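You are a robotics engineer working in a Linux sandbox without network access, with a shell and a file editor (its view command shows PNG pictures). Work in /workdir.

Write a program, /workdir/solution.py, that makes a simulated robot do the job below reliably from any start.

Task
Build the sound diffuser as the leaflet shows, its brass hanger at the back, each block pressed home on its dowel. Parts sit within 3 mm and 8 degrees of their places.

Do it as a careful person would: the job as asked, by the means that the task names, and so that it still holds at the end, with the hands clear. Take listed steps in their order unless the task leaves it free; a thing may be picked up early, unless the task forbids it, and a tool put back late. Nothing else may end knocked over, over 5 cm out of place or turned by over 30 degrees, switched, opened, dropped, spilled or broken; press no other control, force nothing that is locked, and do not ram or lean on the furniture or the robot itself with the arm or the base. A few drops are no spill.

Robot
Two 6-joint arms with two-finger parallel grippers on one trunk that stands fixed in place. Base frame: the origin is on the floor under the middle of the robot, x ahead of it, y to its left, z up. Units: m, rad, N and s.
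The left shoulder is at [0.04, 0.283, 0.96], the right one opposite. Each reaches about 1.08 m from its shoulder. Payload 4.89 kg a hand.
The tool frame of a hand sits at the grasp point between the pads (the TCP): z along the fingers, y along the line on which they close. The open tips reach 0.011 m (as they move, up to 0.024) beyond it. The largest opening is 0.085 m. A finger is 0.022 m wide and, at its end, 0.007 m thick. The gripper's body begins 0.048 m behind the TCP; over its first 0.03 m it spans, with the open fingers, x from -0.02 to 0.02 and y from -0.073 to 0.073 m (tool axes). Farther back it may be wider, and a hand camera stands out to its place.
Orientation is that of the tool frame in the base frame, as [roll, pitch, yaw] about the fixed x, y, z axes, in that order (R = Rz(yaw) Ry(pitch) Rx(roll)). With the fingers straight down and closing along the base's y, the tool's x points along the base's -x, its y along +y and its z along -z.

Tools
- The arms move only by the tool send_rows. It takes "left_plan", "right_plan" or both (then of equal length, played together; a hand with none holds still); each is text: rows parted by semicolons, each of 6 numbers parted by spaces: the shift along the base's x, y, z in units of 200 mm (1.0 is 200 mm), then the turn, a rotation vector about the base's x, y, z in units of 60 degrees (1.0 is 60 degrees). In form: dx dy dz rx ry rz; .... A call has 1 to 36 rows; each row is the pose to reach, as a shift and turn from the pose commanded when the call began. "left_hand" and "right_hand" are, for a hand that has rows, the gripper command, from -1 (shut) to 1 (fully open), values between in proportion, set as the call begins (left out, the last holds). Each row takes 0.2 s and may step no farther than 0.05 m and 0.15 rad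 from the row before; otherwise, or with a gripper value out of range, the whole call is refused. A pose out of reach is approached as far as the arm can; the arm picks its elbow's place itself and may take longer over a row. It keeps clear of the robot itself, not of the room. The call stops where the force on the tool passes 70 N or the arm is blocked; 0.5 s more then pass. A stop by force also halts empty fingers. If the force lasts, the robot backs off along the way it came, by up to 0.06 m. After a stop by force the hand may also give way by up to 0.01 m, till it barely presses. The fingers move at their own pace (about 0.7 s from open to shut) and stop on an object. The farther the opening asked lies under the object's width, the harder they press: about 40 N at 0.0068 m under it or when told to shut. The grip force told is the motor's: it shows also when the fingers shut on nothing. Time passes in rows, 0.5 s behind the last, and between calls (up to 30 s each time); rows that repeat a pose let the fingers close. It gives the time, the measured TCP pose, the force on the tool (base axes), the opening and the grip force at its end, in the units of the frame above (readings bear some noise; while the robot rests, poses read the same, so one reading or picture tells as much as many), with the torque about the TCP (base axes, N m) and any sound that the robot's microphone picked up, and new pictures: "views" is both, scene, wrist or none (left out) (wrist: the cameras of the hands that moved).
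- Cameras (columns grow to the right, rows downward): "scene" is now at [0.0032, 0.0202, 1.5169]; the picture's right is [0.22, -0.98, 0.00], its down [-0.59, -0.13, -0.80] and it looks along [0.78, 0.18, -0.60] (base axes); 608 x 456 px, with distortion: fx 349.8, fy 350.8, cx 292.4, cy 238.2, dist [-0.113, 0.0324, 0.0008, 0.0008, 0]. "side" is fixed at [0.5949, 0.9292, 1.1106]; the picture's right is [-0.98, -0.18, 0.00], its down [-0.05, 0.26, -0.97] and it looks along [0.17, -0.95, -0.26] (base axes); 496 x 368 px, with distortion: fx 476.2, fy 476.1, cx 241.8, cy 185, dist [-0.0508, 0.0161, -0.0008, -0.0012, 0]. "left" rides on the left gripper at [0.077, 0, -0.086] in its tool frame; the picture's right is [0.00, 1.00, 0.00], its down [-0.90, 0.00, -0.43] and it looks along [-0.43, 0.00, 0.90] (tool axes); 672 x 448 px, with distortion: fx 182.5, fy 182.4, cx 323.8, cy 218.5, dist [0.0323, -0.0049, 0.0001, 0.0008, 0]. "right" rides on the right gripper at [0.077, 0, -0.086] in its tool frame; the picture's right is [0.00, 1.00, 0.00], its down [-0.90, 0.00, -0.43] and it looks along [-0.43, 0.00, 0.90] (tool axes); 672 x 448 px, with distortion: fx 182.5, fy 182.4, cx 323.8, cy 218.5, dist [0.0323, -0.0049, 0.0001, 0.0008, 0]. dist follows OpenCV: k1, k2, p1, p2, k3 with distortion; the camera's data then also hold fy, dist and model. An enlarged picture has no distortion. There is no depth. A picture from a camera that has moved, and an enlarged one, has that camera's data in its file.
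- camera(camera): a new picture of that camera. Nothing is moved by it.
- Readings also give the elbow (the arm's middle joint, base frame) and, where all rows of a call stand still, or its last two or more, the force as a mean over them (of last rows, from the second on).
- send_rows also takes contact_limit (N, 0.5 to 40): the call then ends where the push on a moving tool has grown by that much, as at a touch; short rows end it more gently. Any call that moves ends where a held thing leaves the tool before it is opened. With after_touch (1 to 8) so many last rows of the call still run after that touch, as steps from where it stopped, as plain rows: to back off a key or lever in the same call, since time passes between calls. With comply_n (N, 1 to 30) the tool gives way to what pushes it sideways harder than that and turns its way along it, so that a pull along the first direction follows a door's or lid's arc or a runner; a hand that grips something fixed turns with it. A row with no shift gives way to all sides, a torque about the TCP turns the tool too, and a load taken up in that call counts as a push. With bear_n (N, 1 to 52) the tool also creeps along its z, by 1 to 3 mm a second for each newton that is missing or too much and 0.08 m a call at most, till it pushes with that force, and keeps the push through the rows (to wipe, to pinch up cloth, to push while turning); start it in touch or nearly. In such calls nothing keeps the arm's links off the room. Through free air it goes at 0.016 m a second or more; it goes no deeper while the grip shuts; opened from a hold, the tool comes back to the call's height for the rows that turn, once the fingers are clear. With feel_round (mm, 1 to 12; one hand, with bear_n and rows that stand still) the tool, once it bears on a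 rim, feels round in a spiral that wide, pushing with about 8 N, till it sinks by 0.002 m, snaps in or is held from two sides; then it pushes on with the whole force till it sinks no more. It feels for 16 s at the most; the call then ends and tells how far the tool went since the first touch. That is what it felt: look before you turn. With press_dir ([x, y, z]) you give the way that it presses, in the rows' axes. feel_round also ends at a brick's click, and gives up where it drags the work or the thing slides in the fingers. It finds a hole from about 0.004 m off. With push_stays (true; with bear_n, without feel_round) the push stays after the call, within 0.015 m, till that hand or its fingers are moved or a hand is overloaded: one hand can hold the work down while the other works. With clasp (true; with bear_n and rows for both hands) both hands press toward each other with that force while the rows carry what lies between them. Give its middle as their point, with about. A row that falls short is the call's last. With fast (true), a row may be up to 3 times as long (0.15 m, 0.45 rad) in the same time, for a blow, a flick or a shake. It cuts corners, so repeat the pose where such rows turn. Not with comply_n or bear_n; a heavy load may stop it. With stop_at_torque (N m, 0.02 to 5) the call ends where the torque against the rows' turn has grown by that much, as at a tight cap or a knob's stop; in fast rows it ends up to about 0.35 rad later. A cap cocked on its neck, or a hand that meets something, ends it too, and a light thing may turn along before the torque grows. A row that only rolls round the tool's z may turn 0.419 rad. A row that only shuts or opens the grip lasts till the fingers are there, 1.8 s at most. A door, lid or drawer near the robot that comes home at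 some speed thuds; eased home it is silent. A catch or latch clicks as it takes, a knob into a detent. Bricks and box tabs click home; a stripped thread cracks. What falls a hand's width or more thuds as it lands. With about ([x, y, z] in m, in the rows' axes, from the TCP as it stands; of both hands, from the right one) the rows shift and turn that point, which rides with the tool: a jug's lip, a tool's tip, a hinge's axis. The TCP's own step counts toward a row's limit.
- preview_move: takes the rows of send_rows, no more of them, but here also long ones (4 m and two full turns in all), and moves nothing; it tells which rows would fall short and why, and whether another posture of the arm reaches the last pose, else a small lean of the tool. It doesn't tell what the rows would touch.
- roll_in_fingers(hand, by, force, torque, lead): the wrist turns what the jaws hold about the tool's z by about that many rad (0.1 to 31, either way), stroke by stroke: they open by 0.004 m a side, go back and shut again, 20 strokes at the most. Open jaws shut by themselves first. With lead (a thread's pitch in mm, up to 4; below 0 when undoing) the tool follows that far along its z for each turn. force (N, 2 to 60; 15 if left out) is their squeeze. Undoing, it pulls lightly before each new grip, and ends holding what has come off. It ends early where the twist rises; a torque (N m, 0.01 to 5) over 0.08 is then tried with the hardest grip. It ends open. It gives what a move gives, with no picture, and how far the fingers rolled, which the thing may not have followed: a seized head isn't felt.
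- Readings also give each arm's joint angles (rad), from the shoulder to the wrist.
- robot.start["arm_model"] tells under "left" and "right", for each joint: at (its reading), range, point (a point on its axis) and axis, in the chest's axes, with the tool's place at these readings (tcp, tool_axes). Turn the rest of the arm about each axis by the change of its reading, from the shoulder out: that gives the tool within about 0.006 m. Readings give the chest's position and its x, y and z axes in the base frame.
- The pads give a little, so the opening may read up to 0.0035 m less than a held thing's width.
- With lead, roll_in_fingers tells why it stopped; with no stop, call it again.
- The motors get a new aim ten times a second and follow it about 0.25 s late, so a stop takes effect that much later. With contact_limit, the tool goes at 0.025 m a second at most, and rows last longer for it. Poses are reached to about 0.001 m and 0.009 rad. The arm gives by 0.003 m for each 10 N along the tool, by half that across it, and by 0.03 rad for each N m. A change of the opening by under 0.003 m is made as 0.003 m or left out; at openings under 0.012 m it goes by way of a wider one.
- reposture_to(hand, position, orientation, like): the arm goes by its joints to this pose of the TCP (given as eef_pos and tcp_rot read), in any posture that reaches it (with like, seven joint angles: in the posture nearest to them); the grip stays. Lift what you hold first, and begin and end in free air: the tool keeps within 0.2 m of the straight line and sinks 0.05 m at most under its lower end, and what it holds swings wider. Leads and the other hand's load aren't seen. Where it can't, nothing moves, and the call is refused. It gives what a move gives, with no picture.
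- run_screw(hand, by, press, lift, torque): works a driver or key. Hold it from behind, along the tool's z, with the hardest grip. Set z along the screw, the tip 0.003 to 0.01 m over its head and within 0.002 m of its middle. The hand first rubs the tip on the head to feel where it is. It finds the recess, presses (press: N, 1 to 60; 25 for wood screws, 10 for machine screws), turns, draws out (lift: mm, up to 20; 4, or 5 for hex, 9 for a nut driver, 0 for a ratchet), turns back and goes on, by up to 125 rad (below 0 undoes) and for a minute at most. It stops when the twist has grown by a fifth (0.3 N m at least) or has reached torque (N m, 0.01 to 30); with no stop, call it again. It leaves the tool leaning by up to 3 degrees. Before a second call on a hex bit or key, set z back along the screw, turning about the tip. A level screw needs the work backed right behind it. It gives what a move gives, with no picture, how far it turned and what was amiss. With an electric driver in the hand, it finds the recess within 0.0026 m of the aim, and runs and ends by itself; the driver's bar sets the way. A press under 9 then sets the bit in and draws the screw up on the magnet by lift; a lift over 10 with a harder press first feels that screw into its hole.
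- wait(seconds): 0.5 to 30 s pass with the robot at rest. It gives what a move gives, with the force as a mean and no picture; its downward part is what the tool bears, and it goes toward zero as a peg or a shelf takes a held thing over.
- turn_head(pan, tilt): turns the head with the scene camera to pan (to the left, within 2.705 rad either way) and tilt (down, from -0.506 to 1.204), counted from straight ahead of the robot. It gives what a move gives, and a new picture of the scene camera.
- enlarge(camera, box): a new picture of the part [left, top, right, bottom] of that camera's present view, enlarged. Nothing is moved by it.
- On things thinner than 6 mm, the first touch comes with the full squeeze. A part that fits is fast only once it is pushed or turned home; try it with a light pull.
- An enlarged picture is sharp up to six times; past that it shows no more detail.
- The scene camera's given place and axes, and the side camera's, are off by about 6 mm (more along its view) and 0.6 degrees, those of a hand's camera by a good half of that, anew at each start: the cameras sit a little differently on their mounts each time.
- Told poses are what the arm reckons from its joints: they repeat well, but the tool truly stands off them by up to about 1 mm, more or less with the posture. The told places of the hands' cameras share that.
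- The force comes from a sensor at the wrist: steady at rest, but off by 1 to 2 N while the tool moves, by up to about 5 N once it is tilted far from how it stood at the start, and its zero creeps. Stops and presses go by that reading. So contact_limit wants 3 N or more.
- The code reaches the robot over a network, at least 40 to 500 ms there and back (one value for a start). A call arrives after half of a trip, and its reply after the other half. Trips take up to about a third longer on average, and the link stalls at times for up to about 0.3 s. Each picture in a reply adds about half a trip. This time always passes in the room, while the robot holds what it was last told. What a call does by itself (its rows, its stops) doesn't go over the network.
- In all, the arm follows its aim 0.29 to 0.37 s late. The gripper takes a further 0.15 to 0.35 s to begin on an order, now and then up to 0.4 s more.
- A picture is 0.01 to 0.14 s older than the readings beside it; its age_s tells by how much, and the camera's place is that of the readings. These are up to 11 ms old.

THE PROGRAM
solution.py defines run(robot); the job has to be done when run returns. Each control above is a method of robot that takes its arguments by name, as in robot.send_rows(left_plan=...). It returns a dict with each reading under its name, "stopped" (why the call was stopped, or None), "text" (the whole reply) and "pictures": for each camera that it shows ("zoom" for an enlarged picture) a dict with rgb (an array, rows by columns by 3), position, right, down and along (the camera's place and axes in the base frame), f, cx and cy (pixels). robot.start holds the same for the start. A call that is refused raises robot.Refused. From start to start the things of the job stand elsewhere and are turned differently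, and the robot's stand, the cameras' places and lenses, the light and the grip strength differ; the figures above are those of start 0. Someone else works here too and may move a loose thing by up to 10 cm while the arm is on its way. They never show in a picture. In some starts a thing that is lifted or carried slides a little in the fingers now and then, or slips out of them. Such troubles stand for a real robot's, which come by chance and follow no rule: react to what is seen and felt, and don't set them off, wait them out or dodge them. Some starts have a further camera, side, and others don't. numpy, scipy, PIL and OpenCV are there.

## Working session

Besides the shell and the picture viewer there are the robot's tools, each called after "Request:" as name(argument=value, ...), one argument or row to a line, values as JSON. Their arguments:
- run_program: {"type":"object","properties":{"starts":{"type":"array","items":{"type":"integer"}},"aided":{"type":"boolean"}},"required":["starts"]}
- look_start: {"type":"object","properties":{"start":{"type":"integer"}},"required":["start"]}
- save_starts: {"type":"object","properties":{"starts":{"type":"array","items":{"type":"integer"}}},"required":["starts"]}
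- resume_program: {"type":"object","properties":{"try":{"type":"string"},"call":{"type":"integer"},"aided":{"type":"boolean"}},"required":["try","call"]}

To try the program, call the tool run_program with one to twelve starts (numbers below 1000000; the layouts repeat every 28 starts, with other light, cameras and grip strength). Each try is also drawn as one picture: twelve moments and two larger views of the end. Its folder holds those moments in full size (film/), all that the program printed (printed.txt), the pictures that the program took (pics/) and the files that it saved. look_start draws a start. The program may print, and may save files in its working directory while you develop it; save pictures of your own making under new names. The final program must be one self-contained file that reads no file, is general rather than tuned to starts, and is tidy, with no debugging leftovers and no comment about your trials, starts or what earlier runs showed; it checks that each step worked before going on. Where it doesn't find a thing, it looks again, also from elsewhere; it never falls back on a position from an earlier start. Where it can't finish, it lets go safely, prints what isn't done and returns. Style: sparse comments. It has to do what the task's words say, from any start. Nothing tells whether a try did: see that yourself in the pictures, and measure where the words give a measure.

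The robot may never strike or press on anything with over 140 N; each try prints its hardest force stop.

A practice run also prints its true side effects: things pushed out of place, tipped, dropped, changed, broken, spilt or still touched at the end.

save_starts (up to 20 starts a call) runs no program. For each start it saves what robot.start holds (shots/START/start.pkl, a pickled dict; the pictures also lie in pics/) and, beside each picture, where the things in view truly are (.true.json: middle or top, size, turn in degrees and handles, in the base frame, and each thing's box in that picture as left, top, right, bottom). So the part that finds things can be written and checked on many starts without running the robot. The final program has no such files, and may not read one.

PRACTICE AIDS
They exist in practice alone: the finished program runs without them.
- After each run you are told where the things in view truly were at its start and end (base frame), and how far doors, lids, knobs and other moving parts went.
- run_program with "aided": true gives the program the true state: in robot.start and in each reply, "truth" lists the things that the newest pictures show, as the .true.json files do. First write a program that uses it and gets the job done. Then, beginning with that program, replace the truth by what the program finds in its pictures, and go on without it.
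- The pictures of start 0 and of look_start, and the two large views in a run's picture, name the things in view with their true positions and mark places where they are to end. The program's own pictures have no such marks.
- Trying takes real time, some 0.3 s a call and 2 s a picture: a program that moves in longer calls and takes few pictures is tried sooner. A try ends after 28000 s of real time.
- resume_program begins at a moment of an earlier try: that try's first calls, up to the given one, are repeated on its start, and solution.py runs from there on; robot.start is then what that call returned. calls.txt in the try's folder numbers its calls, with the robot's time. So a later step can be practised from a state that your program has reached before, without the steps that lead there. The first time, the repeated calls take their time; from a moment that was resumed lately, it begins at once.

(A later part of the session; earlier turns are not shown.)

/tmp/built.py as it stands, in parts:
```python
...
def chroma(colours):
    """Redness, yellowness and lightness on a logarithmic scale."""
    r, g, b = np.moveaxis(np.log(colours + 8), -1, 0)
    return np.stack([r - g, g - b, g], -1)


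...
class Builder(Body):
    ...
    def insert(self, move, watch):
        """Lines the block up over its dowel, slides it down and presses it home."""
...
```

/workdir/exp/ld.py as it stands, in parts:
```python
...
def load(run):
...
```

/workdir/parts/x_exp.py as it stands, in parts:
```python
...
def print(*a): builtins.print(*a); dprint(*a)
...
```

```bash
cd /workdir && cat parts/g_plan.py
```

```text
APPROACH, REGRASP = 0.05, 15.0
SLACKS, TWISTS = (0.0, 0.002, 0.005), (0.0, 0.25, -0.25, 0.45, -0.45, 0.62, -0.62)
MARGINS = np.r_[[0.0025] * 8, [0.004] * 4, [0.01] * 3]
QUARTERS = pose(rot(np.outer(range(4), Z) * np.pi / 2))
ATTITUDES = np.array([tool_down([0, 0, 0], lean, heading * np.pi / 4, roll * np.pi / 2)
                      for lean in (0.3, 0.6, 0.9, 1.15) for heading in range(-3, 4) for roll in range(4)
                      if lean < 0.7 or roll % 2 == 0])
Move = collections.namedtuple("Move", "cost hand block grasp target slot twist", defaults=[0.0])


@functools.cache
def grasps(kind):
    """Tool poses in a block's frame by grasp and quarter turn, how poorly each grasp holds, and its family."""
    half, tip = HALVES[kind], fingertip(WIDTH)
    pad = np.array([[x, 0, tip - z] for x in np.arange(-0.01, 0.011, 0.002) for z in np.arange(0.001, 0.038, 0.002)])
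    palm = gripper_boxes(WIDTH)[8:] + [box([-0.02, -0.02, -0.1], [0.02, 0.02, tip - 0.042])]
    families, found = itertools.product(np.radians(np.arange(0, 91, 7.5)), (0, np.pi), (np.eye(4), FLIP)), []
    for family, (lean, roll, end) in enumerate(families):
        shallow = itertools.product((0.022, half[2] + 0.013), (0.004, -0.003)) if lean > 0.7 else ()
        for depth, reach in [*itertools.product((0.013, 0.016, 0.022, half[2] + 0.013), (0.011, 0.015)), *shallow]:
            T = tool_down([0, 0, 0], lean, 0, roll)
            corners = tip_corners(T, WIDTH)
            T = shifted(T, [reach - corners[:, 0].max(), 0, half[2] - depth - corners[:, 2].min()])
            patch = apply(T, pad)
            patch = patch[np.all(np.abs(patch) < half, axis=1)]
            if len(patch) >= 40 and clearance((inv(T)[None], half), palm)[0] > 0.002:
                poor = max(0, 80 - len(patch)) / 10 + np.abs(patch.mean(0)) @ [250, 0, 25]
                found.append((QUARTERS @ end @ T, poor, family))
    return tuple(np.array(part) for part in zip(*found))


def squared(grasp):
    """The grasp after the pads have turned the block square to themselves and centred it."""
    T = inv(grasp)
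    normal = T[:3, np.abs(T[1, :3]).argmax()]
    axis = np.cross(normal * np.sign(normal[1]), Y)
    T = pose(rot(unit(axis) * np.arcsin(np.linalg.norm(axis)))) @ T
    return inv(shifted(T, -T[1, 3] * Y))


def twisted(tools, twist):
    """Tool poses turned about the upright through the pads, so that shutting turns the block their way."""
    R, reach = rot(twist * Z), 0.012 * tools[..., :3, 2]
    return pose(R @ tools[..., :3, :3], tools[..., :3, 3] + reach - reach @ R.T)


def gape(twist):
    return OPEN + 0.06 * abs(twist)


def turning_time(a, b):
    return 1.4 * np.abs(a - b).max(-1)


def possible(ratings):
    return any(np.isfinite(cost).any() for cost, _ in ratings)


def best_pair(first, second):
    """The cheapest grasp and quarter turns that suit two ratings: cost, grasp, turn here, turn there."""
    rows = np.nonzero(np.isfinite(first[0].min(1) + second[0].min(1)))[0]
    if not len(rows):
        return np.inf, 0, 0, 0
    total = first[0][rows, :, None] + second[0][rows, None] + turning_time(first[1][rows, :, None], second[1][rows, None])
    row, here, there = np.unravel_index(total.argmin(), total.shape)
    return total.min(), rows[row], here, there


def viewpoint(hand, target, toward, distance, obstacles, screens=()):
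    """A free pose from which the hand's camera sees the target from about that direction, or None."""
    ways = np.array([rot(azimuth * Z) @ rot(-elevation * Y) @ X for azimuth in np.radians(range(0, 360, 15))
                     for elevation in np.radians((22, 32, 45, 60))])
    ways, scales = np.repeat(ways[ways @ toward > 0.6], 3, axis=0), np.tile([0.85, 1, 1.25], np.sum(ways @ toward > 0.6))
    eyes = target + ways * distance * scales[:, None]
    tools = pose(ATTITUDES[:, :3, :3], eyes[:, None] - (ATTITUDES @ CAMERA)[:, :3, 3])
    u, v, w = np.einsum("ed,adk->kea", -ways, (ATTITUDES @ CAMERA)[:, :3, :3])
    clear = clearance(link_box(target + 0.025 * ways, eyes, 0.005), screens) > 0
    i, j = np.nonzero(clear[:, None] & (np.abs(u) < 0.7 * w) & (v < -0.18 * w) & (v > -0.7 * w))
    q, able, _ = hand.kin.solve(tools[i, j])
    cost = 30 * (1 - ways[i] @ toward) + 3 * np.abs(scales[i] - 1) + 0.5 * turning_time(q, hand.kin.solve(hand.aim)[0])
    tools = tools[i, j][able][np.argsort(cost[able])]
    for first in range(0, len(tools), 100):
        free = clearance(hand.shape(tools[first:first + 100]), obstacles).min(1) > 0.025
        if free.any():
            return tools[first + free.argmax()]
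    return None


class Bench:
    """What stands where on the table, and the moves that are possible among it."""

    def __init__(self, hands, board, plan):
        self.hands, self.board, self.plan = hands, board, plan
        self.blocks, self.tray, self.failures = [], None, []
        self.surroundings = self.fences() + [box([0.15, -1, TABLE], [1, 1, 0.3], board)]

    def fences(self):
        """The arms keep out of the unseen room beside the table."""
        return [box([-0.75, y * side, -1], [x, 2 * side, top], self.board)
                for side in (1, -1) for x, y, top in ((-0.44, 0.49, 0.25), (1, 0.72, 0.6))]

    def measure(self, views):
        """Finds the tray and what stands round it."""
        boxes = jig_boxes(self.board)[:-1] + [(block.T, block.half + 0.003) for block in self.blocks]
        low, high, wall, clutter = measure_bench(views, self.board, boxes)
        self.tray = box([*low, TABLE], [*high, TRAY], self.board)
        self.surroundings = self.fences() + [wall, *clutter]

    def carry(self, board):
        """Takes on a new pose of the board, and of the tray and the blocks along with it."""
        motion, self.board = board @ inv(self.board), board
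        for block in self.blocks:
            block.T = motion @ block.T
        if self.tray:
            self.tray = motion @ self.tray[0], self.tray[1]

    def loose(self, kind=None):
        return [block for block in self.blocks if block.slot is None and kind in (None, block.kind)]

    def placed(self):
        return [block for block in self.blocks if block.slot is not None]

    def open_slots(self, kind=None):
        filled = {block.slot for block in self.blocks}
        return [slot for slot, wanted in enumerate(self.plan) if slot not in filled and kind in (None, wanted)]

    def seat(self, slot):
        return self.board @ pose(p=DOWELS[slot] + HALVES[self.plan[slot]][2] * Z)

    def to_come(self, slots):
        return [(self.seat(slot), HALVES[self.plan[slot]]) for slot in slots]

    def neighbours(self, slot):
        return [block for block in self.placed() if np.linalg.norm(DOWELS[block.slot] - DOWELS[slot]) < 1.5 * PITCH]

    def hover(self, slot):
        """How high a block's foot has to be to clear what stands round its dowel."""
        return max([DOWEL_HEIGHT] + [2 * block.half[2] for block in self.neighbours(slot)]) + 0.011 + SLIDE

    def sidestep(self, slot, height, attempt):
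        """A small shift for a block whose foot caught at this height: off the neighbours there, else round about."""
        away = sum(unit(DOWELS[slot] - DOWELS[block.slot]) for block in self.neighbours(slot)
                   if abs(2 * block.half[2] - height) < 0.006)
        if attempt < 3 and np.linalg.norm(away) > 0.3:
            return (0.0007 + 0.0004 * attempt) * self.board[:3, :3] @ unit(away)
        return 0.0014 * (attempt > 0) * rot(2.2 * attempt * Z) @ X

    def solids(self, *without):
        return jig_boxes(self.board) + [block.box for block in self.blocks if block not in without]

    def obstacles(self, *without):
        dowels = [box(at - DOWEL_RADIUS, at + [DOWEL_RADIUS, DOWEL_RADIUS, DOWEL_HEIGHT], self.board)
                  for at in DOWELS[self.open_slots()]]
        return self.solids(*without) + dowels + self.surroundings + ([self.tray] if self.tray else [])

    def rate(self, hand, tools, obstacles, lift=APPROACH, slack=0.0, opening=OPEN):
        """A cost in seconds (infinite where it can't be done) of coming down to each tool pose, and its joint angles."""
        other = self.hands[hand is self.hands[0]]
        obstacles = obstacles + other.boxes(other.park, 0.04)[8::2]

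        def room(poses):
            parts = np.array_split(poses, 1 + len(poses) // 400)
            return np.concatenate([(clearance(hand.shape(part, opening), obstacles, 0.016) - MARGINS).min(1) for part in parts])

        cost, q = np.full(tools.shape[:-2], np.inf), np.zeros((*tools.shape[:-2], 6))
        able = (tools[..., 2, 2] < -0.1) & (np.abs(tools[..., 2, 1]) < 0.75)
        reserve = 0.004 if slack else 0.014
        q[able], able[able] = hand.kin.solve(tools[able], reserve)[:2]
        able[able] = hand.kin.solve(raised(tools[able], lift), reserve)[1]
        tools = tools[able]
        spare, tilted = room(tools), np.abs(tools[:, 2, 1]) > 0.1
        if tilted.any():
            spare[tilted] = np.min([spare[tilted], *(room(raised(tools[tilted], h)) for h in (0.02, 0.04))], axis=0)
        across = -hand.side * (tools[:, 1, 3] - 0.2 * tools[:, 1, 2] - self.board[1, 3] / 2)
        strain = np.maximum(0, [1.5 - spare / 0.003, 5.5 * (tools[:, 2, 2] + 0.62), 20 * (across - 0.05)])
        failed = sum((np.linalg.norm(tools[:, :3, 3] - T[:3, 3], axis=1) < 0.02) & (tools[:, :3, 2] @ T[:3, 2] > 0.95)
                     for T in self.failures)
        cost[able] = np.where((spare > -slack) & (failed < 2), strain.sum(0) + 4 * failed, np.inf)
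        return cost, q

    def rate_block(self, block, obstacles, slack=0.0, twist=0.0):
        """For each hand, the cost of going to the block and taking it with each grasp."""
        tools, poor, _ = grasps(block.kind)
        tools, ratings = twisted(block.T @ tools, twist), []
        for hand in self.hands:
            cost, q = self.rate(hand, tools, obstacles, slack=slack)
            if twist:
                cost += 3 * poor[:, None] + self.rate(hand, tools, obstacles + [block.box], slack=slack, opening=gape(twist))[0]
            ratings.append((cost + poor[:, None] + turning_time(q, hand.kin.solve(hand.aim)[0]), q))
        return ratings

    def rate_slot(self, slot, obstacles, slack=0.0):
        """For each hand, the cost of each grasp at the slot; fingers that close across the board are preferred."""
        tools = self.seat(slot) @ grasps(self.plan[slot])[0]
        ratings = [self.rate(hand, tools, obstacles, self.hover(slot), slack) for hand in self.hands]
        return [(cost + 4 * np.abs(tools[..., :3, 1] @ self.board[:3, 0]), q) for cost, q in ratings]

    def in_the_way(self, block, kind):
        """Whether a block has landed on the board, or would be walled in by the blocks to come."""
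        if clearance((block.T[None], block.half), [box(-BOARD_HALF * [1, 1, 0] + 0.005, BOARD_HALF - 0.005 + Z, self.board)])[0] < 0:
            return True
        walls = self.to_come([slot for slot in self.open_slots() if self.plan[slot] <= kind])
        return (block.T[2, 2] < 0.9 and clearance((block.T[None], block.half), walls, 0.1)[0] < 0.06
                and not possible(self.rate_block(block, self.obstacles(*self.loose()) + walls)))

    def next_move(self, kind, slacks=SLACKS):
        """The move that fills the rearmost open slot of this kind, or that prepares for it."""
        for block in sorted(self.loose(), key=lambda block: -block.place[2]):
            move = self.fetch(block, slacks[0]) if self.in_the_way(block, kind) else None
            if move:
                return move
        blocks = self.loose(kind)
        slots = self.open_slots(kind)[:len(blocks)]
        for slack in slacks:
            sources = [self.rate_block(block, self.obstacles(block), slack) for block in blocks]
            seats = [self.rate_slot(slot, self.obstacles() + self.to_come(slots[:i]), slack) for i, slot in enumerate(slots)]
            pairs = [[[best_pair(*ratings) for ratings in zip(source, seat)] for source in sources] for seat in seats]
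            stuck = np.array([not possible(source) for source in sources])
            costs = np.minimum(np.array(pairs)[..., 0].min(-1), 2 * REGRASP * (1 + stuck))
            costs[0] *= 1.1
            chosen = linear_sum_assignment(costs)[1][0]
            block, side = blocks[chosen], np.argmin([pair[0] for pair in pairs[0][chosen]])
            cost, row, here, there = pairs[0][chosen][side]
            if np.isfinite(cost):
                turns = grasps(kind)[0][row]
                target = self.seat(slots[0]) @ turns[there] @ inv(turns[here])
                return Move(cost, self.hands[side], block, turns[here], target, slots[0])
            if possible(seats[0]):
                move = self.fetch(block, slack, seats[0])
            else:
                move = self.make_room(functools.partial(self.rate_slot, slots[0], slack=slack), slack)
            if move:
                return move
        return None

    def fetch(self, block, slack, seat=None, avoid=(), waiting=()):
        """A move that takes the block to a handier place, or first takes away what keeps the fingers from it."""
        seat = seat or self.rate_slot(self.open_slots(block.kind)[0], self.obstacles(*self.loose()), slack)
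        for twist in TWISTS:
            rating = functools.partial(self.rate_block, block, slack=slack, twist=twist)
            source = rating(self.obstacles(block))
            if possible(source):
                move = self.restage(block, source, seat, slack, avoid)
                return move and move._replace(twist=twist)
            move = self.make_room(rating, slack, [*waiting, block]) if len(waiting) < 2 else None
            if move:
                return move
        return None

    def make_room(self, rating, slack, waiting=()):
        """A move that takes away one of the fewest loose blocks that make a rating impossible."""
        def without(blocks):
            return rating(self.obstacles(*waiting[-1:], *blocks))

        blockers = [block for block in self.loose() if block not in waiting]
        if not possible(without(blockers)):
            return None
        for block in sorted(blockers, key=lambda block: -block.place[0]):
            rest = [other for other in blockers if other is not block]
            blockers = rest if possible(without(rest)) else blockers
        hand, (cost, q) = min(zip(self.hands, without(blockers)), key=lambda option: option[1][0].min())
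        arm = hand.boxes(hand.kin.forward(q.reshape(-1, 6)[[cost.argmin()]])[0], 0.02)
        return next(filter(None, (self.fetch(block, slack, None, arm, waiting) for block in blockers)), None)

    def resting_places(self, block, avoid=()):
        """Roomy poses on the tray for the block, standing or lying."""
        T, half = self.tray
        grid = np.array(list(itertools.product(*(np.arange(-h, h, 0.012) for h in half[:2]), [half[2]])))
        others = [other for other in [*self.solids(block), *self.surroundings, *avoid] if other[0][2, 3] > T[2, 3]]
        places = []
        for R in [np.eye(3), rot(np.pi / 4 * Z), *(rot(np.outer(range(12), Z) * np.pi / 6) @ rot(np.pi / 2 * Y))]:
            extent = np.abs(R) @ block.half
            spots = grid[np.all(np.abs(grid[:, :2]) + 0.8 * extent[:2] + 0.005 < half[:2], axis=1)]
            poses = T @ pose(R, spots + extent[2] * Z)
            spare = clearance((poses, block.half), others, 0.04)
            worth = (spare > 0.012) * (1 + spare - 0.3 * spots[:, 0])
            for _ in range(8):
                if worth.any():
                    places.append(poses[worth.argmax()])
                    worth[np.linalg.norm(spots - spots[worth.argmax()], axis=1) < 0.07] = 0
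        return np.array(places).reshape(-1, 4, 4)

    def restage(self, block, source, seat, slack=0.0, avoid=()):
        """The move to a place on the tray from which the block is best taken on to its seat."""
        if not possible(source):
            return None
        tools, poor, family = grasps(block.kind)
        places = self.resting_places(block, avoid)
        obstacles = self.obstacles(block) + self.to_come([slot for slot in self.open_slots() if self.plan[slot] <= block.kind])

        def legs(hand, cost, q):
            order = np.argsort(cost.min(1))[:np.isfinite(cost.min(1)).sum()]
            rows = order[np.unique(family[order], return_index=True)[1]]
            ratings = self.rate(hand, places[:, None, None] @ tools[rows], obstacles, slack=slack)
            return rows, [best_pair((cost[rows], q[rows]), rating) for rating in zip(*ratings)]

        onward = np.min([[pair[0] for pair in legs(hand, cost + poor[:, None], q)[1]]
                         for hand, (cost, q) in zip(self.hands, seat)], axis=0)
        handy = 100 * (places[:, 0, 3] - self.board[0, 3]) + 30 * np.abs(places[:, 1, 3]) + 10 * places[:, 0, 2]
        onward = np.minimum(onward, 4 * REGRASP + handy)
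        moves = []
        for hand, (cost, q) in zip(self.hands, source):
            rows, pairs = legs(hand, cost, q)
            for place, later, (first, row, here, there) in zip(places, onward, pairs):
                if np.isfinite(first):
                    turns = tools[rows[row]]
                    moves.append(Move(first + later, hand, block, turns[here], place @ turns[there] @ inv(turns[here]), None))
        return min(moves, key=lambda move: move.cost, default=None)

    def refuge(self, hand):
        """Where the hand can put down what it holds."""
        places = np.concatenate([self.resting_places(hand.held), hand.held.T[None]])[:, None] @ QUARTERS
        cost, q = self.rate(hand, places @ hand.grasp, self.obstacles(hand.held))
        cost += turning_time(q, hand.kin.solve(hand.aim)[0]) + 3 * (1 - places[..., 2, 2])
        return places[np.unravel_index(cost.argmin(), cost.shape)] if np.isfinite(cost.min()) else hand.held.T

    def poke(self, points):
        """The hand and tool pose that best set the shut fingertips down on one of the points."""
        tools = np.array([pose(self.board[:3, :3]) @ tool_down([0, 0, 0], lean, heading, roll)
                          for lean in np.arange(0.1, 1.1, 0.15) for heading in (-0.4, 0, 0.4) for roll in (0, np.pi)])
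        lowest = [min(corners, key=lambda corner: corner[2]) for corners in tip_corners(tools, 0)]
        tools = pose(tools[:, :3, :3], np.array(points)[:, None] - lowest).reshape(-1, 4, 4)
        options = []
        for hand in self.hands:
            cost, q = self.rate(hand, shifted(tools, 0.006 * Z), self.obstacles(), opening=0)
            cost += turning_time(q, hand.kin.solve(hand.aim)[0]) + 8 * (1 + tools[:, 2, 2])
            options.append((cost.min(), hand, tools[cost.argmin()]))
        cost, hand, tool = min(options, key=lambda option: option[0])
        if not np.isfinite(cost):
            raise Trouble("no room for the fingertips")
        return hand, tool
```

```bash
cd /workdir && cat parts/h_build.py parts/x_exp.py
```

```text
# Left hand's survey poses over the table, from the board's middle: place, lean, heading, roll.
SURVEY = (((-0.08, 0.14, 0.173), 0.1, 0, 0), ((-0.04, 0.38, 0.193), 0, 0, 0), ((0.02, 0.3, 0.183), 0.15, 0, -np.pi / 2),
          ((-0.14, 0.2, 0.163), 0, 0, np.pi / 2), ((-0.24, 0.26, 0.133), 0.6, -0.9, np.pi))
SURVEY_SHIFTS = ((0, 0, 0), (-0.1, 0.06, 0.03), (0.05, -0.02, 0.06))
NEARBY = np.array(sorted(itertools.product(np.arange(-0.2, 0.01, 0.02), (0, -0.03, -0.06), (0, 0.03)), key=np.linalg.norm))
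PAST_THE_FINGERS = (152, 0, 496, 230)


class Builder(Body):
    def __init__(self, robot):
        super().__init__(robot)
        self.bench = None
        self.unpressed = []

    def go(self, hand, goal, aside=None):
        self.travel(hand, goal, self.bench.obstacles(hand.held), self.bench.board[2, 3] + 0.09, aside)

    def park(self):
        left, right = self.hands
        self.go(left, left.park, right.park)

    def find_board(self):
        """The board's rough pose, by the head camera."""
        for turn in (0, 0.3, -0.3):
            around = rot(turn * Z) @ [0.85, 0, 0.76]
            self.turn_head(around)
            board, score = spot_board(self.look(None, around + CORNERS * [0.25, 0.45, 0]), around)
            if score > 0.55:
                self.turn_head(board[:3, 3])
                view = self.look(None, apply(board, CORNERS * [0.17, 0.16, 0.03] + [-0.08, 0, 0]))
                board, covariance, count = fit_board(view, board, np.repeat([0.03, 0.02], 3), 0.008, 0.06)
                if count > 80:
                    return copy.copy(view), board, covariance
        raise Trouble("the board wasn't found")

    def read_leaflet(self):
        board = self.bench.board
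        for size in (1, 0.7, 1.6):
            plan = read_plan(self.look(None, apply(board, CORNERS * [0.04, 0.22, 0.15] * size + [0.2, 0, 0.1])))
            if plan is not None:
                return plan
        for hand in self.hands:
            middle = apply(board, [0.18, 0, 0.06])
            tool = viewpoint(hand, middle, unit([-1, 0, 0.8]), 0.4, self.bench.obstacles())
            if tool is not None:
                self.go(hand, tool)
                plan = read_plan(self.look(hand, middle + CORNERS * [0.04, 0.22, 0.12]))
                if plan is not None:
                    return plan
        raise Trouble("the leaflet couldn't be read")

    def survey(self, shift):
        """Pictures of the whole table, by the head and then by both hands."""
        board = self.bench.board
        self.park()
        views = [self.look(None, apply(board, CORNERS * [0.17, 0.16, 0.03] + [-0.08, y, 0] + shift * X))
                 for y in (-0.27, 0, 0.27)]
        for place, lean, heading, roll in SURVEY:
            goals = []
            for hand in self.hands:
                tool = board @ tool_down(np.add(place, shift) * [1, hand.side, 1], lean, heading * hand.side, roll * hand.side)
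                tools = pose(tool[:3, :3], tool[:3, 3] + NEARBY * [1, hand.side, 1])
                free = hand.kin.solve(tools)[1] & (hand.leeway(tools, self.bench.obstacles()) > ROOM)
                goals.append(tools[free.argmax()] if free.any() else hand.aim)
            self.go(self.hands[0], *goals)
            views += [self.look(hand, frame=PAST_THE_FINGERS) for hand in self.hands]
        return views

    def sight_board(self, views):
        """The board as each hand picture shows it."""
        guess, views = self.bench.board, [view for view in views if view.hand]
        widest = sorted(views, key=lambda view: -view.sees(apply(guess, DOWELS * 1.3)).sum())[:2]
        first = max((fit_board(view, guess, np.full(6, 0.02), 0.02, 0.06) for view in widest), key=lambda fit: fit[2])[0]
        fits = [(view, *fit_board(view, level(first), np.full(6, 0.01), 0.012, 0.02)) for view in views]
        self.note("board", [fit[3] for fit in fits])
        return [(copy.copy(view), T, covariance) for view, T, covariance, count in fits if count > 35]

    def settle(self, sightings, views, felt=None):
        """Takes on the board pose and the cameras' mounts that explain the sightings."""
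        board, mounts = calibrate(sightings, self.bench.board, felt)
        self.mounts.update(mounts)
        for view in views:
            view.T = view.told @ self.mounts[view.hand]
        self.bench.carry(board)
        self.note("settled", board[:3, 3], felt or 0, *(np.r_[T[:3, 3], rotvec(T[:3, :3])] for T in mounts.values()))
        for block in self.bench.blocks:
            block.T = fit_block(views, block.kind, block.T, self.bench.solids(block))
        self.bench.measure([view for view in views if not view.hand])

    def set_up(self):
        self.send({hand: thin_out(hand.aim, hand.swing(hand.aim, hand.park)) for hand in self.hands},
                  {hand: OPEN for hand in self.hands})
        sightings, views = [self.find_board()], []
        self.bench = Bench(self.hands, level(sightings[0][1]), [])
        self.bench.plan = self.read_leaflet()
        for shift in SURVEY_SHIFTS:
            fresh = self.survey(shift)
            views += fresh
            sightings += self.sight_board(fresh)
            if all(sum(view.hand is hand for view, _, _ in sightings) >= 2 for hand in self.hands):
                break
        else:
            raise Trouble("the hands' cameras didn't make out the board")
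        self.settle(sightings, views)
        if not hanger_at_back(views, self.bench.board):
            raise Trouble("the board's hanger isn't at the back")
        if not self.recognise(views):
            self.take_stock(views)
        self.bench.measure([view for view in views if not view.hand])
        spots = [[x, y, 0] for x in (-0.075, -0.04, 0) for y in (-0.06, -0.02, 0.02, 0.06)]
        self.settle(sightings, views, self.touch(apply(self.bench.board, spots)))

    def touch(self, points, force=None):
        """Sets shut fingertips down on one of the points and gives the height felt; pushes there if asked."""
        hand, tool = self.bench.poke(points)
        self.go(hand, shifted(tool, 0.025 * Z))
        self.grip(hand, 0)
        touched = self.move(hand, shifted(tool, -0.015 * Z), contact_limit=4)
        height = tip_corners(hand.now, 0)[:, 2].min() if touched else None
        if touched and force:
            self.push(hand, force)
        self.move(hand, shifted(tool, 0.025 * Z))
        self.grip(hand, OPEN)
        return height

    def follow_board(self, views, span, screens=()):
        """Takes on a shift of the board if the views show one; gives the views trued to it, and their marks."""
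        bench, seen, weights = self.bench, {}, []
        marks = [board_marks(view, bench.board, bench.placed(), screens) for view in views]
        for view, local in zip(views, marks):
            T, _, count = fit_board(view, bench.board, np.repeat([span / 4, span / 2], 3), span, marks=local)
            self.note("follow", T[:3, 3] - bench.board[:3, 3], count, len(local))
            if count > 15 + 0.4 * len(local):
                seen[view] = T
                weights.append(count)
        if sum(weights) > 60:
            mean = level(np.average(list(seen.values()), axis=0, weights=weights))
            mean[2, 3] = bench.board[2, 3]
            if gap(mean, bench.board)[0] > 0.0045:
                self.note("board moved", mean[:3, 3])
                bench.carry(mean)
        return ([view.moved(bench.board @ inv(seen.get(view, bench.board))) for view in views],
                [apply(bench.board, local) for local in marks])

    def recognise(self, views):
        """Keeps the loose blocks that the views bear out and looks for the rest; tells whether all are known."""
        bench = self.bench
        for block in bench.loose():
            solids = bench.solids(block)
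            T = fit_block(views, block.kind, block.T, solids)
            edges, colour, count = evidence(views, T[None], np.array([block.kind]), solids)
            if edges * colour > 0.45:
                block.T = T
                block.seek_hole(views, solids)
            elif count > 20:
                bench.blocks.remove(block)
        wanted = np.bincount(bench.plan) - np.bincount([block.kind for block in bench.blocks], minlength=4)
        if wanted.any():
            bench.blocks += find_blocks(views, bench.board[2, 3] + TABLE, jig_boxes(bench.board), bench.blocks, wanted)
        self.note("known", wanted, np.bincount([block.kind for block in bench.blocks], minlength=4))
        return len(bench.blocks) == len(bench.plan)

    def take_stock(self, views=()):
        """Surveys the table, from further places as long as a block is missing."""
        for shift in SURVEY_SHIFTS[bool(views):]:
            fresh = self.survey(shift)
            self.follow_board(fresh, 0.025, [block.box for block in self.bench.loose()])
            views = [*views[-len(fresh):], *fresh]
            if self.recognise(views):
                return

    def seek_hole(self, block):
        """Looks at a block's end faces until it is plain which one has the hole."""
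        block.inspected = True
        for end in sorted((-1, 1), key=lambda end: end * (block.T[0, 2] - 2 * block.T[2, 2])):
            axis = block.T[:3, 2] * end
            face = block.place + block.half[2] * axis
            for hand in sorted(self.hands, key=lambda hand: -hand.side * (face[1] + 0.2 * axis[1])):
                other = self.other(hand)
                obstacles = self.bench.obstacles() + other.boxes(other.park)
                tool = viewpoint(hand, face, unit(axis + 0.4 * Z), 0.22, obstacles, self.bench.solids(block))
                if tool is not None:
                    self.go(hand, tool)
                    block.seek_hole([self.look(hand, block.corners(0.03))], self.bench.solids(block))
                    break
            if block.certainty >= 1.5:
                return

    def watch_pose(self, move):
        """Where the idle hand sees the block from the side as it hovers over its dowel."""
        other, tool, height = self.other(move.hand), move.target @ move.grasp, self.bench.hover(move.slot)
        side = tool[:3, 1] * np.sign(tool[:3, 1] @ [-0.5, other.side, 0])
        arm = [part for lift in (0, height + 0.03) for part in move.hand.boxes(shifted(tool, lift * Z), 0.012)]
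        above = box([-0.3, -0.6, TABLE], [0.2, 0.6, 0.085], self.bench.board)
        return viewpoint(other, move.target[:3, 3] + height * Z, unit(side + 0.5 * Z), 0.32,
                         self.bench.obstacles() + arm + [above])

    def pick(self, move, aside):
        """Takes the block, once a close look has borne out where it is; tells whether it did."""
        hand, block, bench = move.hand, move.block, self.bench
        self.go(hand, raised(twisted(block.T @ move.grasp, move.twist), APPROACH), aside)
        if abs(hand.opening - gape(move.twist)) > 0.003:
            self.grip(hand, gape(move.twist))
        view, solids = self.look(hand, block.corners(0.045)), bench.solids(block)
        T = fit_block([view], block.kind, block.T, solids, (0.003, 0.003, 0.0006, 0.01, 0.01, 0.06), (0.004, 0.002, 0.0012))
        edges, colour, count = evidence([view], T[None], np.array([block.kind]), solids)
        self.note("pick", edges, colour, count, T[:3, 3] - block.place, rotvec(T[:3, :3] @ block.T[:3, :3].T))
        if count > 6 and (edges < 0.35 or colour < 0.4):
            block.doubted, T = not block.doubted, block.T
            if block.doubted:
                raise Trouble(f"a {NAMES[block.kind]} block doesn't show where it was")
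        block.T, block.doubted = T, False
        block.seek_hole([view], solids)
        if block.T is not T:
            return False
        goal = twisted(T @ move.grasp, move.twist)
        self.move(hand, raised(goal, APPROACH), goal, contact_limit=8)
        if gap(hand.now, goal)[0] < 0.003:
            self.grip(hand, 0)
            hand.held, hand.grasp = block, move.grasp if move.twist else squared(inv(T) @ hand.now)
        if not self.holds(hand):
            bench.failures.append(goal)
            raise Trouble(f"the fingers didn't get hold of a {NAMES[block.kind]} block")
        return True

    def holds(self, hand):
        return hand.held is not None and abs(hand.opening - WIDTH) < 0.0035

    def check_hold(self, hand):
        if not self.holds(hand):
            raise Trouble(f"the {hand.name} hand has lost its block")

    def release(self, hand):
        self.grip(hand, max(OPEN, min(hand.opening + 0.008, 0.085)))
        hand.held = None

    def put_down(self, hand, target):
        block, goal = hand.held, target @ hand.grasp
        self.go(hand, raised(goal, 0.03))
        self.check_hold(hand)
        self.move(hand, shifted(goal, -0.004 * Z), contact_limit=5)
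        block.T = target
        self.release(hand)

    def measure_grasp(self, hand, slot, cameras):
        """Finds how the block sits in the fingers, also if it has slid or is upside down.

        Returns how far the block's foot is from where the arm reckons it to be.
        """
        bench, block = self.bench, hand.held
        T, kinds = hand.now @ inv(hand.grasp), np.array([block.kind])
        points = np.vstack([apply(T, CORNERS * (block.half + 0.012)), apply(bench.board, DOWELS[slot] + CORNERS * [0.05, 0.05, 0])])
        views = [self.look(camera, points) for camera in cameras]
        own = views[0].T
        views, marks = self.follow_board(views, 0.008, bench.solids(block) + [(shifted(T, -0.003 * Z), block.half + 0.004)])
        tool, solids = shifted(hand.now, apply(views[0].T @ inv(own), T[:3, 3]) - T[:3, 3]), bench.solids(block)

        def fit(grasp):
            T, trued = fit_held(views, marks, block.kind, tool, grasp, solids)
            return evidence(trued, T[None], kinds, solids)[0][0], T, trued

        score, T, trued = fit(hand.grasp)
        self.note("held", score, (inv(hand.now) @ T - inv(hand.grasp))[:3, 3], rotvec((inv(hand.now) @ T @ hand.grasp)[:3, :3]))
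        if score < 0.65:
            across, y = unit(np.cross(tool[:3, 1], Z)), tool[:3, 1]
            a, down, turn = np.mgrid[-0.009:0.01:0.0015, -0.003:0.02:0.0015, -0.4:0.41:0.04].reshape(3, -1, 1)
            slid = pose(rot(turn * y), tool[:3, 3] + a * across - down * Z) @ pose(tool[:3, :3]) @ inv(hand.grasp)
            merits = merit(views, slid, np.repeat(kinds, len(slid)), solids)
            score, T, trued = max([(score, T, trued), *(fit(inv(slid[i]) @ tool) for i in np.argsort(-merits)[:4])],
                                  key=lambda result: result[0])
            self.note("slid", score, (inv(hand.now) @ T - inv(hand.grasp))[:3, 3], rotvec((inv(hand.now) @ T @ hand.grasp)[:3, :3]))
        if score < 0.35:
            return np.zeros(3)
        seen = copy.copy(block)
        seen.T = T
        seen.seek_hole(trued, solids)
        hand.grasp, block.T, block.certainty = squared(inv(seen.T) @ tool), block.T @ inv(T) @ seen.T, seen.certainty
        foot = -block.half[2] * Z
        self.note("foot", apply(seen.T, foot) - apply(bench.board, DOWELS[slot]), seen.place)
        return apply(seen.T, foot) - apply(hand.now @ inv(hand.grasp), foot)

    def insert(self, move, watch):
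        """Lines the block up over its dowel, slides it down and presses it home."""
        hand, block, other, bench = move.hand, move.block, self.other(move.hand), self.bench
        height, seat, self.heard = bench.hover(move.slot), inv(bench.board) @ move.target, ""
        sidestep, attempt = np.zeros(3), 0
        for _ in range(7):
            hover = shifted(bench.board @ seat @ hand.grasp, height * Z)
            self.go(hand, hover, watch)
            self.check_hold(hand)
            if watch is not None and gap(other.now, watch)[0] > 0.05:
                self.go(other, watch)
            error = self.measure_grasp(hand, move.slot, [hand] if watch is None else [hand, other])
            goal = bench.board @ seat @ hand.grasp
            if np.any(np.greater(gap(hover, shifted(goal, height * Z)), (0.005, 0.06))):
                seats = seat @ QUARTERS
                cost, q = bench.rate(hand, bench.board @ seats @ hand.grasp, bench.obstacles(block), height, 0.002)
                if np.isinf(cost).all():
                    return self.put_down(hand, bench.refuge(hand))
                if np.isinf(cost[0]):
                    seat, watch = seats[np.argmin(cost + turning_time(q, q[0]))], None
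                continue
            goal = shifted(goal, sidestep - error)
            self.move(hand, shifted(goal, height * Z), goal, contact_limit=12)
            short = hand.now[2, 3] - goal[2, 3]
            if "snap" not in self.heard:
                self.check_hold(hand)
            if "snap" in self.heard or short < 0.005:
                break
            sidestep, attempt = bench.sidestep(move.slot, short, attempt), attempt + 1
            self.note("caught", short, sidestep)
        else:
            block.certainty, block.inspected = 0.0, False
            bench.failures.append(goal)
            raise Trouble(f"a {NAMES[block.kind]} block wouldn't go onto its dowel")
        if "snap" not in self.heard:
            self.push(hand, 25)
        block.T, block.slot, bench.failures = bench.board @ seat, move.slot, []
        self.release(hand)
        if "snap" not in self.heard:
            self.press_home(block)

    def press_home(self, block):
        """Presses on top of a block that the grip alone didn't get home."""
        self.unpressed.append(block)
        top = block.place + block.half[2] * Z
        for force in (33, 40):
            height = self.touch([top], force)
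            if height is None:
                self.unpressed.remove(block)
                block.slot = None
                raise Trouble(f"a {NAMES[block.kind]} block isn't on its dowel")
            if "snap" in self.heard:
                self.unpressed.remove(block)
                return

    def step(self, kind, slacks):
        if not self.bench.loose(kind):
            raise Trouble(f"a {NAMES[kind]} block is missing")
        for block in self.bench.loose(kind):
            if block.certainty < 1.5 and not block.inspected:
                self.seek_hole(block)
        move = self.bench.next_move(kind, slacks)
        if move is None:
            self.bench.failures.clear()
            raise Trouble(f"no way was found to take a {NAMES[kind]} block")
        self.note("move", move)
        watch = None if move.slot is None else self.watch_pose(move)
        if self.pick(move, watch):
            if move.slot is None:
                self.put_down(move.hand, move.target)
            else:
                self.insert(move, watch)

    def free_hands(self):
        for hand in self.hands:
            if self.holds(hand):
                self.put_down(hand, self.bench.refuge(hand))
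            elif hand.held or hand.opening < WIDTH:
                self.release(hand)

    def build(self):
        self.set_up()
        in_trouble, idle = False, 0
        while self.bench.open_slots() and idle < 24:
            left = len(self.bench.open_slots())
            try:
                if in_trouble:
                    self.free_hands()
                    self.take_stock()
                in_trouble = False
                self.step(min(self.bench.plan[self.bench.open_slots()]), SLACKS[idle // 8:])
            except Trouble as trouble:
                print(f"{trouble}; looking again")
                in_trouble, idle = True, idle + 1
            idle = idle + 1 if len(self.bench.open_slots()) == left else 0

    def finish(self):
        """Lets go, takes the hands clear and says what isn't done."""
        if self.bench is None:
            print("Not done: no block is placed.")
            return
        for action in (self.free_hands, self.free_hands, self.park):
            try:
                action()
            except Trouble as trouble:
                print(trouble)
        missing = len(DOWELS) - len(self.bench.placed())
        if missing or self.unpressed:
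            print(f"Not done: {missing} blocks aren't placed, {len(self.unpressed)} weren't heard to snap home.")
        else:
            print("Done: all blocks are pressed home.")

    def note(self, *what):
        pass


def run(robot):
    builder = Builder(robot)
    try:
        builder.build()
    except (Trouble, robot.Refused) as trouble:
        print(trouble)
    builder.finish()


import pickle, traceback, time
np.set_printoptions(precision=4, suppress=True, linewidth=220)
LOG = []
import builtins, io
DBG = io.StringIO()
def dprint(*a): builtins.print(*a, file=DBG)
def print(*a): builtins.print(*a); dprint(*a)
WORLD = {}
class Enough(BaseException): pass
class Rec:
    def __init__(s, robot):
        s.r = robot; s.start = robot.start; s.Refused = robot.Refused; s.last = robot.start; s.n = 0
        LOG.append(('start', {}, robot.start))
    def __getattr__(s, n):
        f = getattr(s.r, n)
        def g(**k):
            r = f(**k); LOG.append((n, k, r)); s.n += 1
            if 'left_eef_pos' in r: s.last = r
            if n == 'send_rows':
                hs = [h for h in HANDS if h + '_plan' in k]
                opts = {a: (round(b, 2) if isinstance(b, float) else b) for a, b in k.items() if not a.endswith('_plan')}
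                if opts or r['stopped'] or r.get('heard'):
                    dprint(f"    #{s.n} {r['clock']:.1f}", len(k[hs[0] + '_plan'].split(';')), opts,
                          *[f"{h} p{r[h+'_eef_pos']} F{r[h+'_force']} o{r[h+'_opening']}" for h in hs], r['stopped'], r.get('heard', ''))
            return r
        return g
def desc(T):
    return f"lean {np.degrees(np.arccos(np.clip(-T[2,2],-1,1))):3.0f} head {np.degrees(np.arctan2(T[1,2],T[0,2])):4.0f} cam {'top' if T[2,0]>0 else 'und'}"
def _note(self, what, *a):
    r = self.robot
    if what == 'move':
        b = self.bench
        WORLD or WORLD.update(B=b.board, blocks=[(x.kind, x.T, x.certainty) for x in b.blocks], tray=b.tray, sur=b.surroundings, plan=b.plan)
        if len(self.bench.placed()) >= LIMIT: raise Enough
        mv = a[0]
        dprint(f"#{r.n} {r.last['clock']:4.0f} MOVE {NAMES[mv.block.kind]} at {mv.block.place} z{mv.block.T[:3,2].round(2)} c{mv.block.certainty:.1f} {mv.hand.name} slot {mv.slot} cost {mv.cost:.1f} tw {mv.twist} | {desc(mv.block.T@mv.grasp)} -> {desc(mv.target@mv.grasp)}")
    else:
        dprint(f"  #{r.n} {r.last['clock']:4.0f}", what, *[np.round(x, 4) for x in a])
Builder.note = _note
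def run(robot):
    robot = Rec(robot)
    builder = Builder(robot)
    try:
        try:
            builder.build()
        except (Trouble, robot.Refused) as trouble:
            print(trouble)
        except Enough:
            pass
        builder.finish()
    except Exception:
        print(traceback.format_exc())
    print('clock', robot.last['clock'], 'cpu', time.process_time())
    pickle.dump(LOG, open('log.pkl', 'wb')); pickle.dump(WORLD, open('world.pkl', 'wb')); open('debug.txt', 'w').write(DBG.getvalue())
```

```bash
cd /workdir && ls shots | tr '\n' ' '; ls shots/200 shots/200/pics; cat exp/rp.py; cat exp/leaf.py | head -60; grep -c . /tmp/ma.txt /tmp/mb.txt; grep -iE "COLLISION|graze|DROPPED" /tmp/ma.txt /tmp/mb.txt | head -30
```

```text
0 1 10 11 12 13 14 15 16 17 18 19 2 20 200 201 202 203 204 205 206 207 208 209 21 210 211 212 213 214 215 216 217 218 219 22 23 24 25 26 27 3 4 5 6 7 8 9 shots/200:
pics
start.pkl

shots/200/pics:
000_left.json
000_left.png
000_left.true.json
000_right.json
000_right.png
000_right.true.json
000_scene.json
000_scene.png
000_scene.true.json
000_side.json
000_side.png
000_side.true.json
"""replay(run, upto): runs the run's own solution (or the current parts) against its log; returns builder, globals, log"""
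import sys;sys.path.insert(0,'/workdir/exp')
import pickle,io,contextlib
import numpy as np
np.set_printoptions(precision=4,suppress=True,linewidth=200)
class Stop(BaseException): pass
class Refused(Exception): pass
class Fake:
    Refused=Refused
    def __init__(s,L,upto): s.L=L;s.start=L[0][2];s.n=0;s.upto=upto;s.last=s.start
    def __getattr__(s,n):
        def g(**k):
            if s.n>=s.upto or s.n+1>=len(s.L): s.pending=(n,k);raise Stop
            s.n+=1;m,kk,r=s.L[s.n]
            assert m==n,(s.n,m,n)
            if 'left_eef_pos' in r: s.last=r
            return r
        return g
def replay(run,upto=10**9,current=False,quiet=True,patch=None):
    L=pickle.load(open(f'/workdir/runs/{run}/log.pkl','rb'))
    path='/workdir/solution.py' if current else f'/workdir/runs/{run}/solution.py'
    g={};exec(compile(open(path).read(),path,'exec'),g)
    if patch: patch(g)
    f=Fake(L,upto);b=g['Builder'](f)
    with contextlib.redirect_stdout(io.StringIO() if quiet else sys.stdout):
        try: b.build()
        except Stop as e:
            b.frames={}
            tb=e.__traceback__
            while tb: b.frames[tb.tb_frame.f_code.co_name]=dict(tb.tb_frame.f_locals);tb=tb.tb_next
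        except g['Enough']: pass
    return b,g,L
import sys;sys.path.insert(0,'/workdir/exp')
from ld import *
if not os.path.exists('/workdir/exp/leaf.pkl') or len(sys.argv)>1:
    P={}
    for d in sorted(glob.glob('/workdir/runs/01[2-9]_*/log.pkl')):
        L=pickle.load(open(d,'rb'));Z_=[r['pictures']['zoom'] for n,k,r in L[:14] if n=='enlarge']
        P[d.split('/')[3]]=Z_[2:] if '015_start72' in d else Z_[2:3]
    pickle.dump(P,open('/workdir/exp/leaf.pkl','wb'))
P=pickle.load(open('/workdir/exp/leaf.pkl','rb'));rng=np.random.default_rng(0)
def code(p):
    r=read_plan(View(p))
    return '-' if r is None else 'o' if ''.join('RNTD'[k] for k in r)=='DNTDRRTNRTTRDNDNDRTN' else 'X'
for run,ps in P.items():
    t=time.process_time();s=''.join(code(p) for p in ps)+' ';t=time.process_time()-t
    for _ in range(16):
        p=dict(ps[0]);g=np.exp(rng.uniform(-.2,.2,3)+rng.uniform(-.9,.4));im=cv2.GaussianBlur(p['rgb']*g,(0,0),rng.uniform(.3,1.5))
        p['rgb']=np.clip(im+rng.normal(size=im.shape)*rng.uniform(0,6),0,255);s+=code(p)
    print(run,s,round(t,2),end=' | ')
/tmp/ma.txt:895
/tmp/mb.txt:1104
/tmp/ma.txt:   [mock 504] COLLISION right 0.3888888888888889 [ 0.8635 -0.1261  0.854 ]
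/tmp/ma.txt:RESULT 101 placed 20 clock 639 cpu 32 pics 96 calls 284 maxerr 0.0002 {'slide': 1, 'moved': 1, 'COLLISION': 1}
/tmp/ma.txt:   [mock 783] graze left -0.001
/tmp/ma.txt:RESULT 105 placed 20 clock 931 cpu 56 pics 198 calls 434 maxerr 0.0002 {'slide': 4, 'moved': 6, 'slip out': 2, 'graze': 1}
/tmp/mb.txt:   [mock 442] COLLISION right 0.9285714285714286 [ 0.7797 -0.1086  0.8411]
/tmp/mb.txt:RESULT 6 placed 20 clock 828 cpu 46 pics 166 calls 396 maxerr 0.0004 {'slide': 2, 'slip out': 4, 'moved': 2, 'COLLISION': 1}
```

```bash
cd /workdir && grep -B6 -A4 "COLLISION right 0.388" /tmp/ma.txt; echo; grep -B6 -A4 "COLLISION right 0.928" /tmp/mb.txt; cat > exp/light.py <<'E'
import sys;sys.path.insert(0,'/workdir/exp')
from ld import *
import json
rows=[]
for d in sorted(glob.glob('/workdir/shots/*'),key=lambda s:int(s.split('/')[-1])):
    s=pickle.load(open(d+'/start.pkl','rb'));n=int(d.split('/')[-1])
    out=[]
    for c in('scene','left','right'):
        im=np.asarray(s['pictures'][c]['rgb'],np.float32)
        t=chroma(cv2.GaussianBlur(im,(0,0),1)).reshape(-1,3)
        out.append(np.median(t,0))
    print(n,*[np.round(o,2) for o in out])
E
python exp/light.py
```

```text
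 413 brown   left  slot None cost   9.0 tw 0.0 | lean  15 head   18 cam und -> lean  15 head   90 cam und
 430 brown   left  slot 0 cost   4.8 tw 0.0 | lean  52 head  -90 cam top -> lean  38 head    0 cam und
 456 brown   right slot 3 cost  10.3 tw 0.0 | lean  38 head    4 cam und -> lean  52 head    0 cam top
 480 brown   left  slot 12 cost   2.2 tw 0.0 | lean   0 head -173 cam top -> lean   0 head    0 cam und
 503 brown   right slot 14 cost   4.3 tw 0.0 | lean  45 head  102 cam und -> lean  45 head    0 cam top
   [mock 504] moved
   [mock 504] COLLISION right 0.3888888888888889 [ 0.8635 -0.1261  0.854 ]
a move was stopped (force); looking again
 541 brown   left  slot None cost   7.0 tw 0.0 | lean  15 head  -34 cam top -> lean  15 head  -60 cam top
 560 brown   right slot 14 cost   5.7 tw 0.0 | lean  52 head  120 cam top -> lean  38 head    0 cam und
 585 brown   left  slot None cost   8.8 tw 0.0 | lean  45 head  -60 cam top -> lean  45 head   90 cam und

a move was stopped (left the tool); looking again
 398 teal    right slot None cost   6.9 tw 0.0 | lean   8 head   61 cam top -> lean   8 head   90 cam top
   [mock 402] moved
a teal block doesn't show where it was; looking again
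 439 teal    right slot None cost   7.2 tw 0.0 | lean  30 head   37 cam top -> lean  30 head   90 cam top
   [mock 442] moved
   [mock 442] COLLISION right 0.9285714285714286 [ 0.7797 -0.1086  0.8411]
a move was stopped (force); looking again
 479 teal    left  slot 10 cost   4.5 tw 0.0 | lean  45 head  -37 cam und -> lean  45 head    0 cam und
   [mock 493] slip out
a move was stopped (left the tool); looking again
0 [0.37 0.3  4.14] [0.29 0.1  4.01] [0.33 0.02 3.94]
1 [0.3  0.05 4.09] [0.28 0.06 3.94] [ 0.37 -0.    3.7 ]
2 [0.21 0.18 4.24] [0.23 0.24 4.25] [0.34 0.1  3.92]
3 [0.31 0.09 3.95] [0.23 0.07 3.92] [ 0.31 -0.    3.92]
4 [0.34 0.14 4.2 ] [0.3  0.04 3.89] [ 0.33 -0.01  3.79]
5 [0.31 0.12 4.15] [0.21 0.15 4.2 ] [0.29 0.05 3.88]
6 [0.31 0.21 4.07] [0.29 0.17 3.93] [0.33 0.04 3.66]
7 [0.34 0.17 3.98] [0.27 0.16 3.89] [0.36 0.03 3.77]
8 [0.34 0.12 4.14] [0.36 0.19 4.02] [0.4  0.12 3.78]
9 [0.38 0.16 4.08] [0.28 0.11 3.96] [0.3  0.01 3.63]
10 [0.28 0.07 4.1 ] [0.22 0.08 3.79] [0.3  0.02 3.76]
11 [0.41 0.31 4.22] [0.28 0.18 4.15] [0.32 0.06 3.94]
12 [0.34 0.36 4.07] [0.26 0.1  3.83] [0.33 0.05 3.82]
13 [0.28 0.1  4.07] [0.22 0.08 4.12] [0.35 0.03 4.07]
14 [0.32 0.06 4.11] [0.24 0.02 3.93] [ 0.29 -0.01  3.83]
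15 [0.4  0.3  3.96] [0.21 0.05 4.18] [0.34 0.06 4.08]
16 [0.22 0.05 4.2 ] [0.22 0.08 4.12] [ 0.3  -0.04  3.97]
17 [0.21 0.07 4.29] [0.32 0.15 3.96] [0.33 0.04 3.91]
18 [0.44 0.2  4.06] [0.24 0.04 3.92] [ 0.3  -0.05  3.66]
19 [0.23 0.08 4.02] [0.25 0.14 3.94] [0.31 0.07 3.8 ]
20 [0.37 0.28 4.1 ] [0.22 0.08 4.05] [ 0.24 -0.01  3.98]
21 [0.31 0.08 4.18] [0.2  0.01 3.79] [0.31 0.02 3.78]
22 [0.28 0.09 4.15] [0.26 0.13 4.01] [0.42 0.09 3.9 ]
23 [0.42 0.21 4.19] [0.31 0.12 4.03] [ 0.31 -0.    4.15]
24 [0.27 0.08 4.18] [0.22 0.1  4.07] [0.26 0.03 4.13]
25 [0.3  0.11 4.13] [0.26 0.11 4.1 ] [0.33 0.03 4.1 ]
26 [0.26 0.1  4.15] [0.24 0.15 4.09] [0.34 0.05 3.93]
27 [0.35 0.12 4.27] [0.26 0.09 3.95] [0.39 0.05 3.97]
200 [0.27 0.02 3.93] [0.23 0.13 4.08] [0.31 0.   3.84]
201 [0.39 0.19 4.28] [0.22 0.08 4.06] [0.33 0.06 3.96]
202 [0.36 0.16 4.33] [0.3 0.1 4. ] [0.35 0.04 3.79]
203 [0.39 0.21 4.24] [0.21 0.1  4.24] [ 0.21 -0.04  4.  ]
204 [0.3  0.11 4.02] [0.29 0.11 3.81] [0.28 0.01 3.85]
205 [0.26 0.09 4.21] [0.3  0.15 4.02] [0.3  0.   3.95]
206 [0.37 0.26 3.97] [0.27 0.12 3.84] [0.33 0.08 4.04]
207 [0.33 0.15 4.08] [0.27 0.07 3.95] [ 0.26 -0.01  4.  ]
208 [0.33 0.1  3.97] [0.29 0.09 3.92] [ 0.34 -0.01  3.93]
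209 [0.3  0.22 4.09] [0.24 0.11 4.31] [ 0.28 -0.04  3.94]
210 [0.28 0.09 4.14] [0.23 0.13 4.15] [ 0.29 -0.    3.81]
211 [0.35 0.29 4.14] [0.28 0.14 3.89] [0.26 0.03 3.77]
212 [0.21 0.02 4.13] [0.23 0.11 4.21] [0.28 0.   4.05]
213 [0.3  0.18 4.29] [0.23 0.16 4.31] [0.33 0.04 3.77]
214 [0.41 0.18 4.09] [0.29 0.11 3.87] [0.28 0.06 3.87]
215 [0.36 0.13 3.96] [0.24 0.08 4.04] [ 0.34 -0.02  3.61]
216 [0.32 0.08 4.31] [0.27 0.03 4.14] [ 0.31 -0.01  3.86]
217 [0.27 0.1  4.24] [0.29 0.13 4.18] [0.31 0.03 3.92]
218 [0.29 0.06 4.08] [0.26 0.12 4.03] [0.26 0.03 3.89]
219 [0.37 0.11 4.06] [0.28 0.1  3.89] [0.33 0.03 3.89]
```

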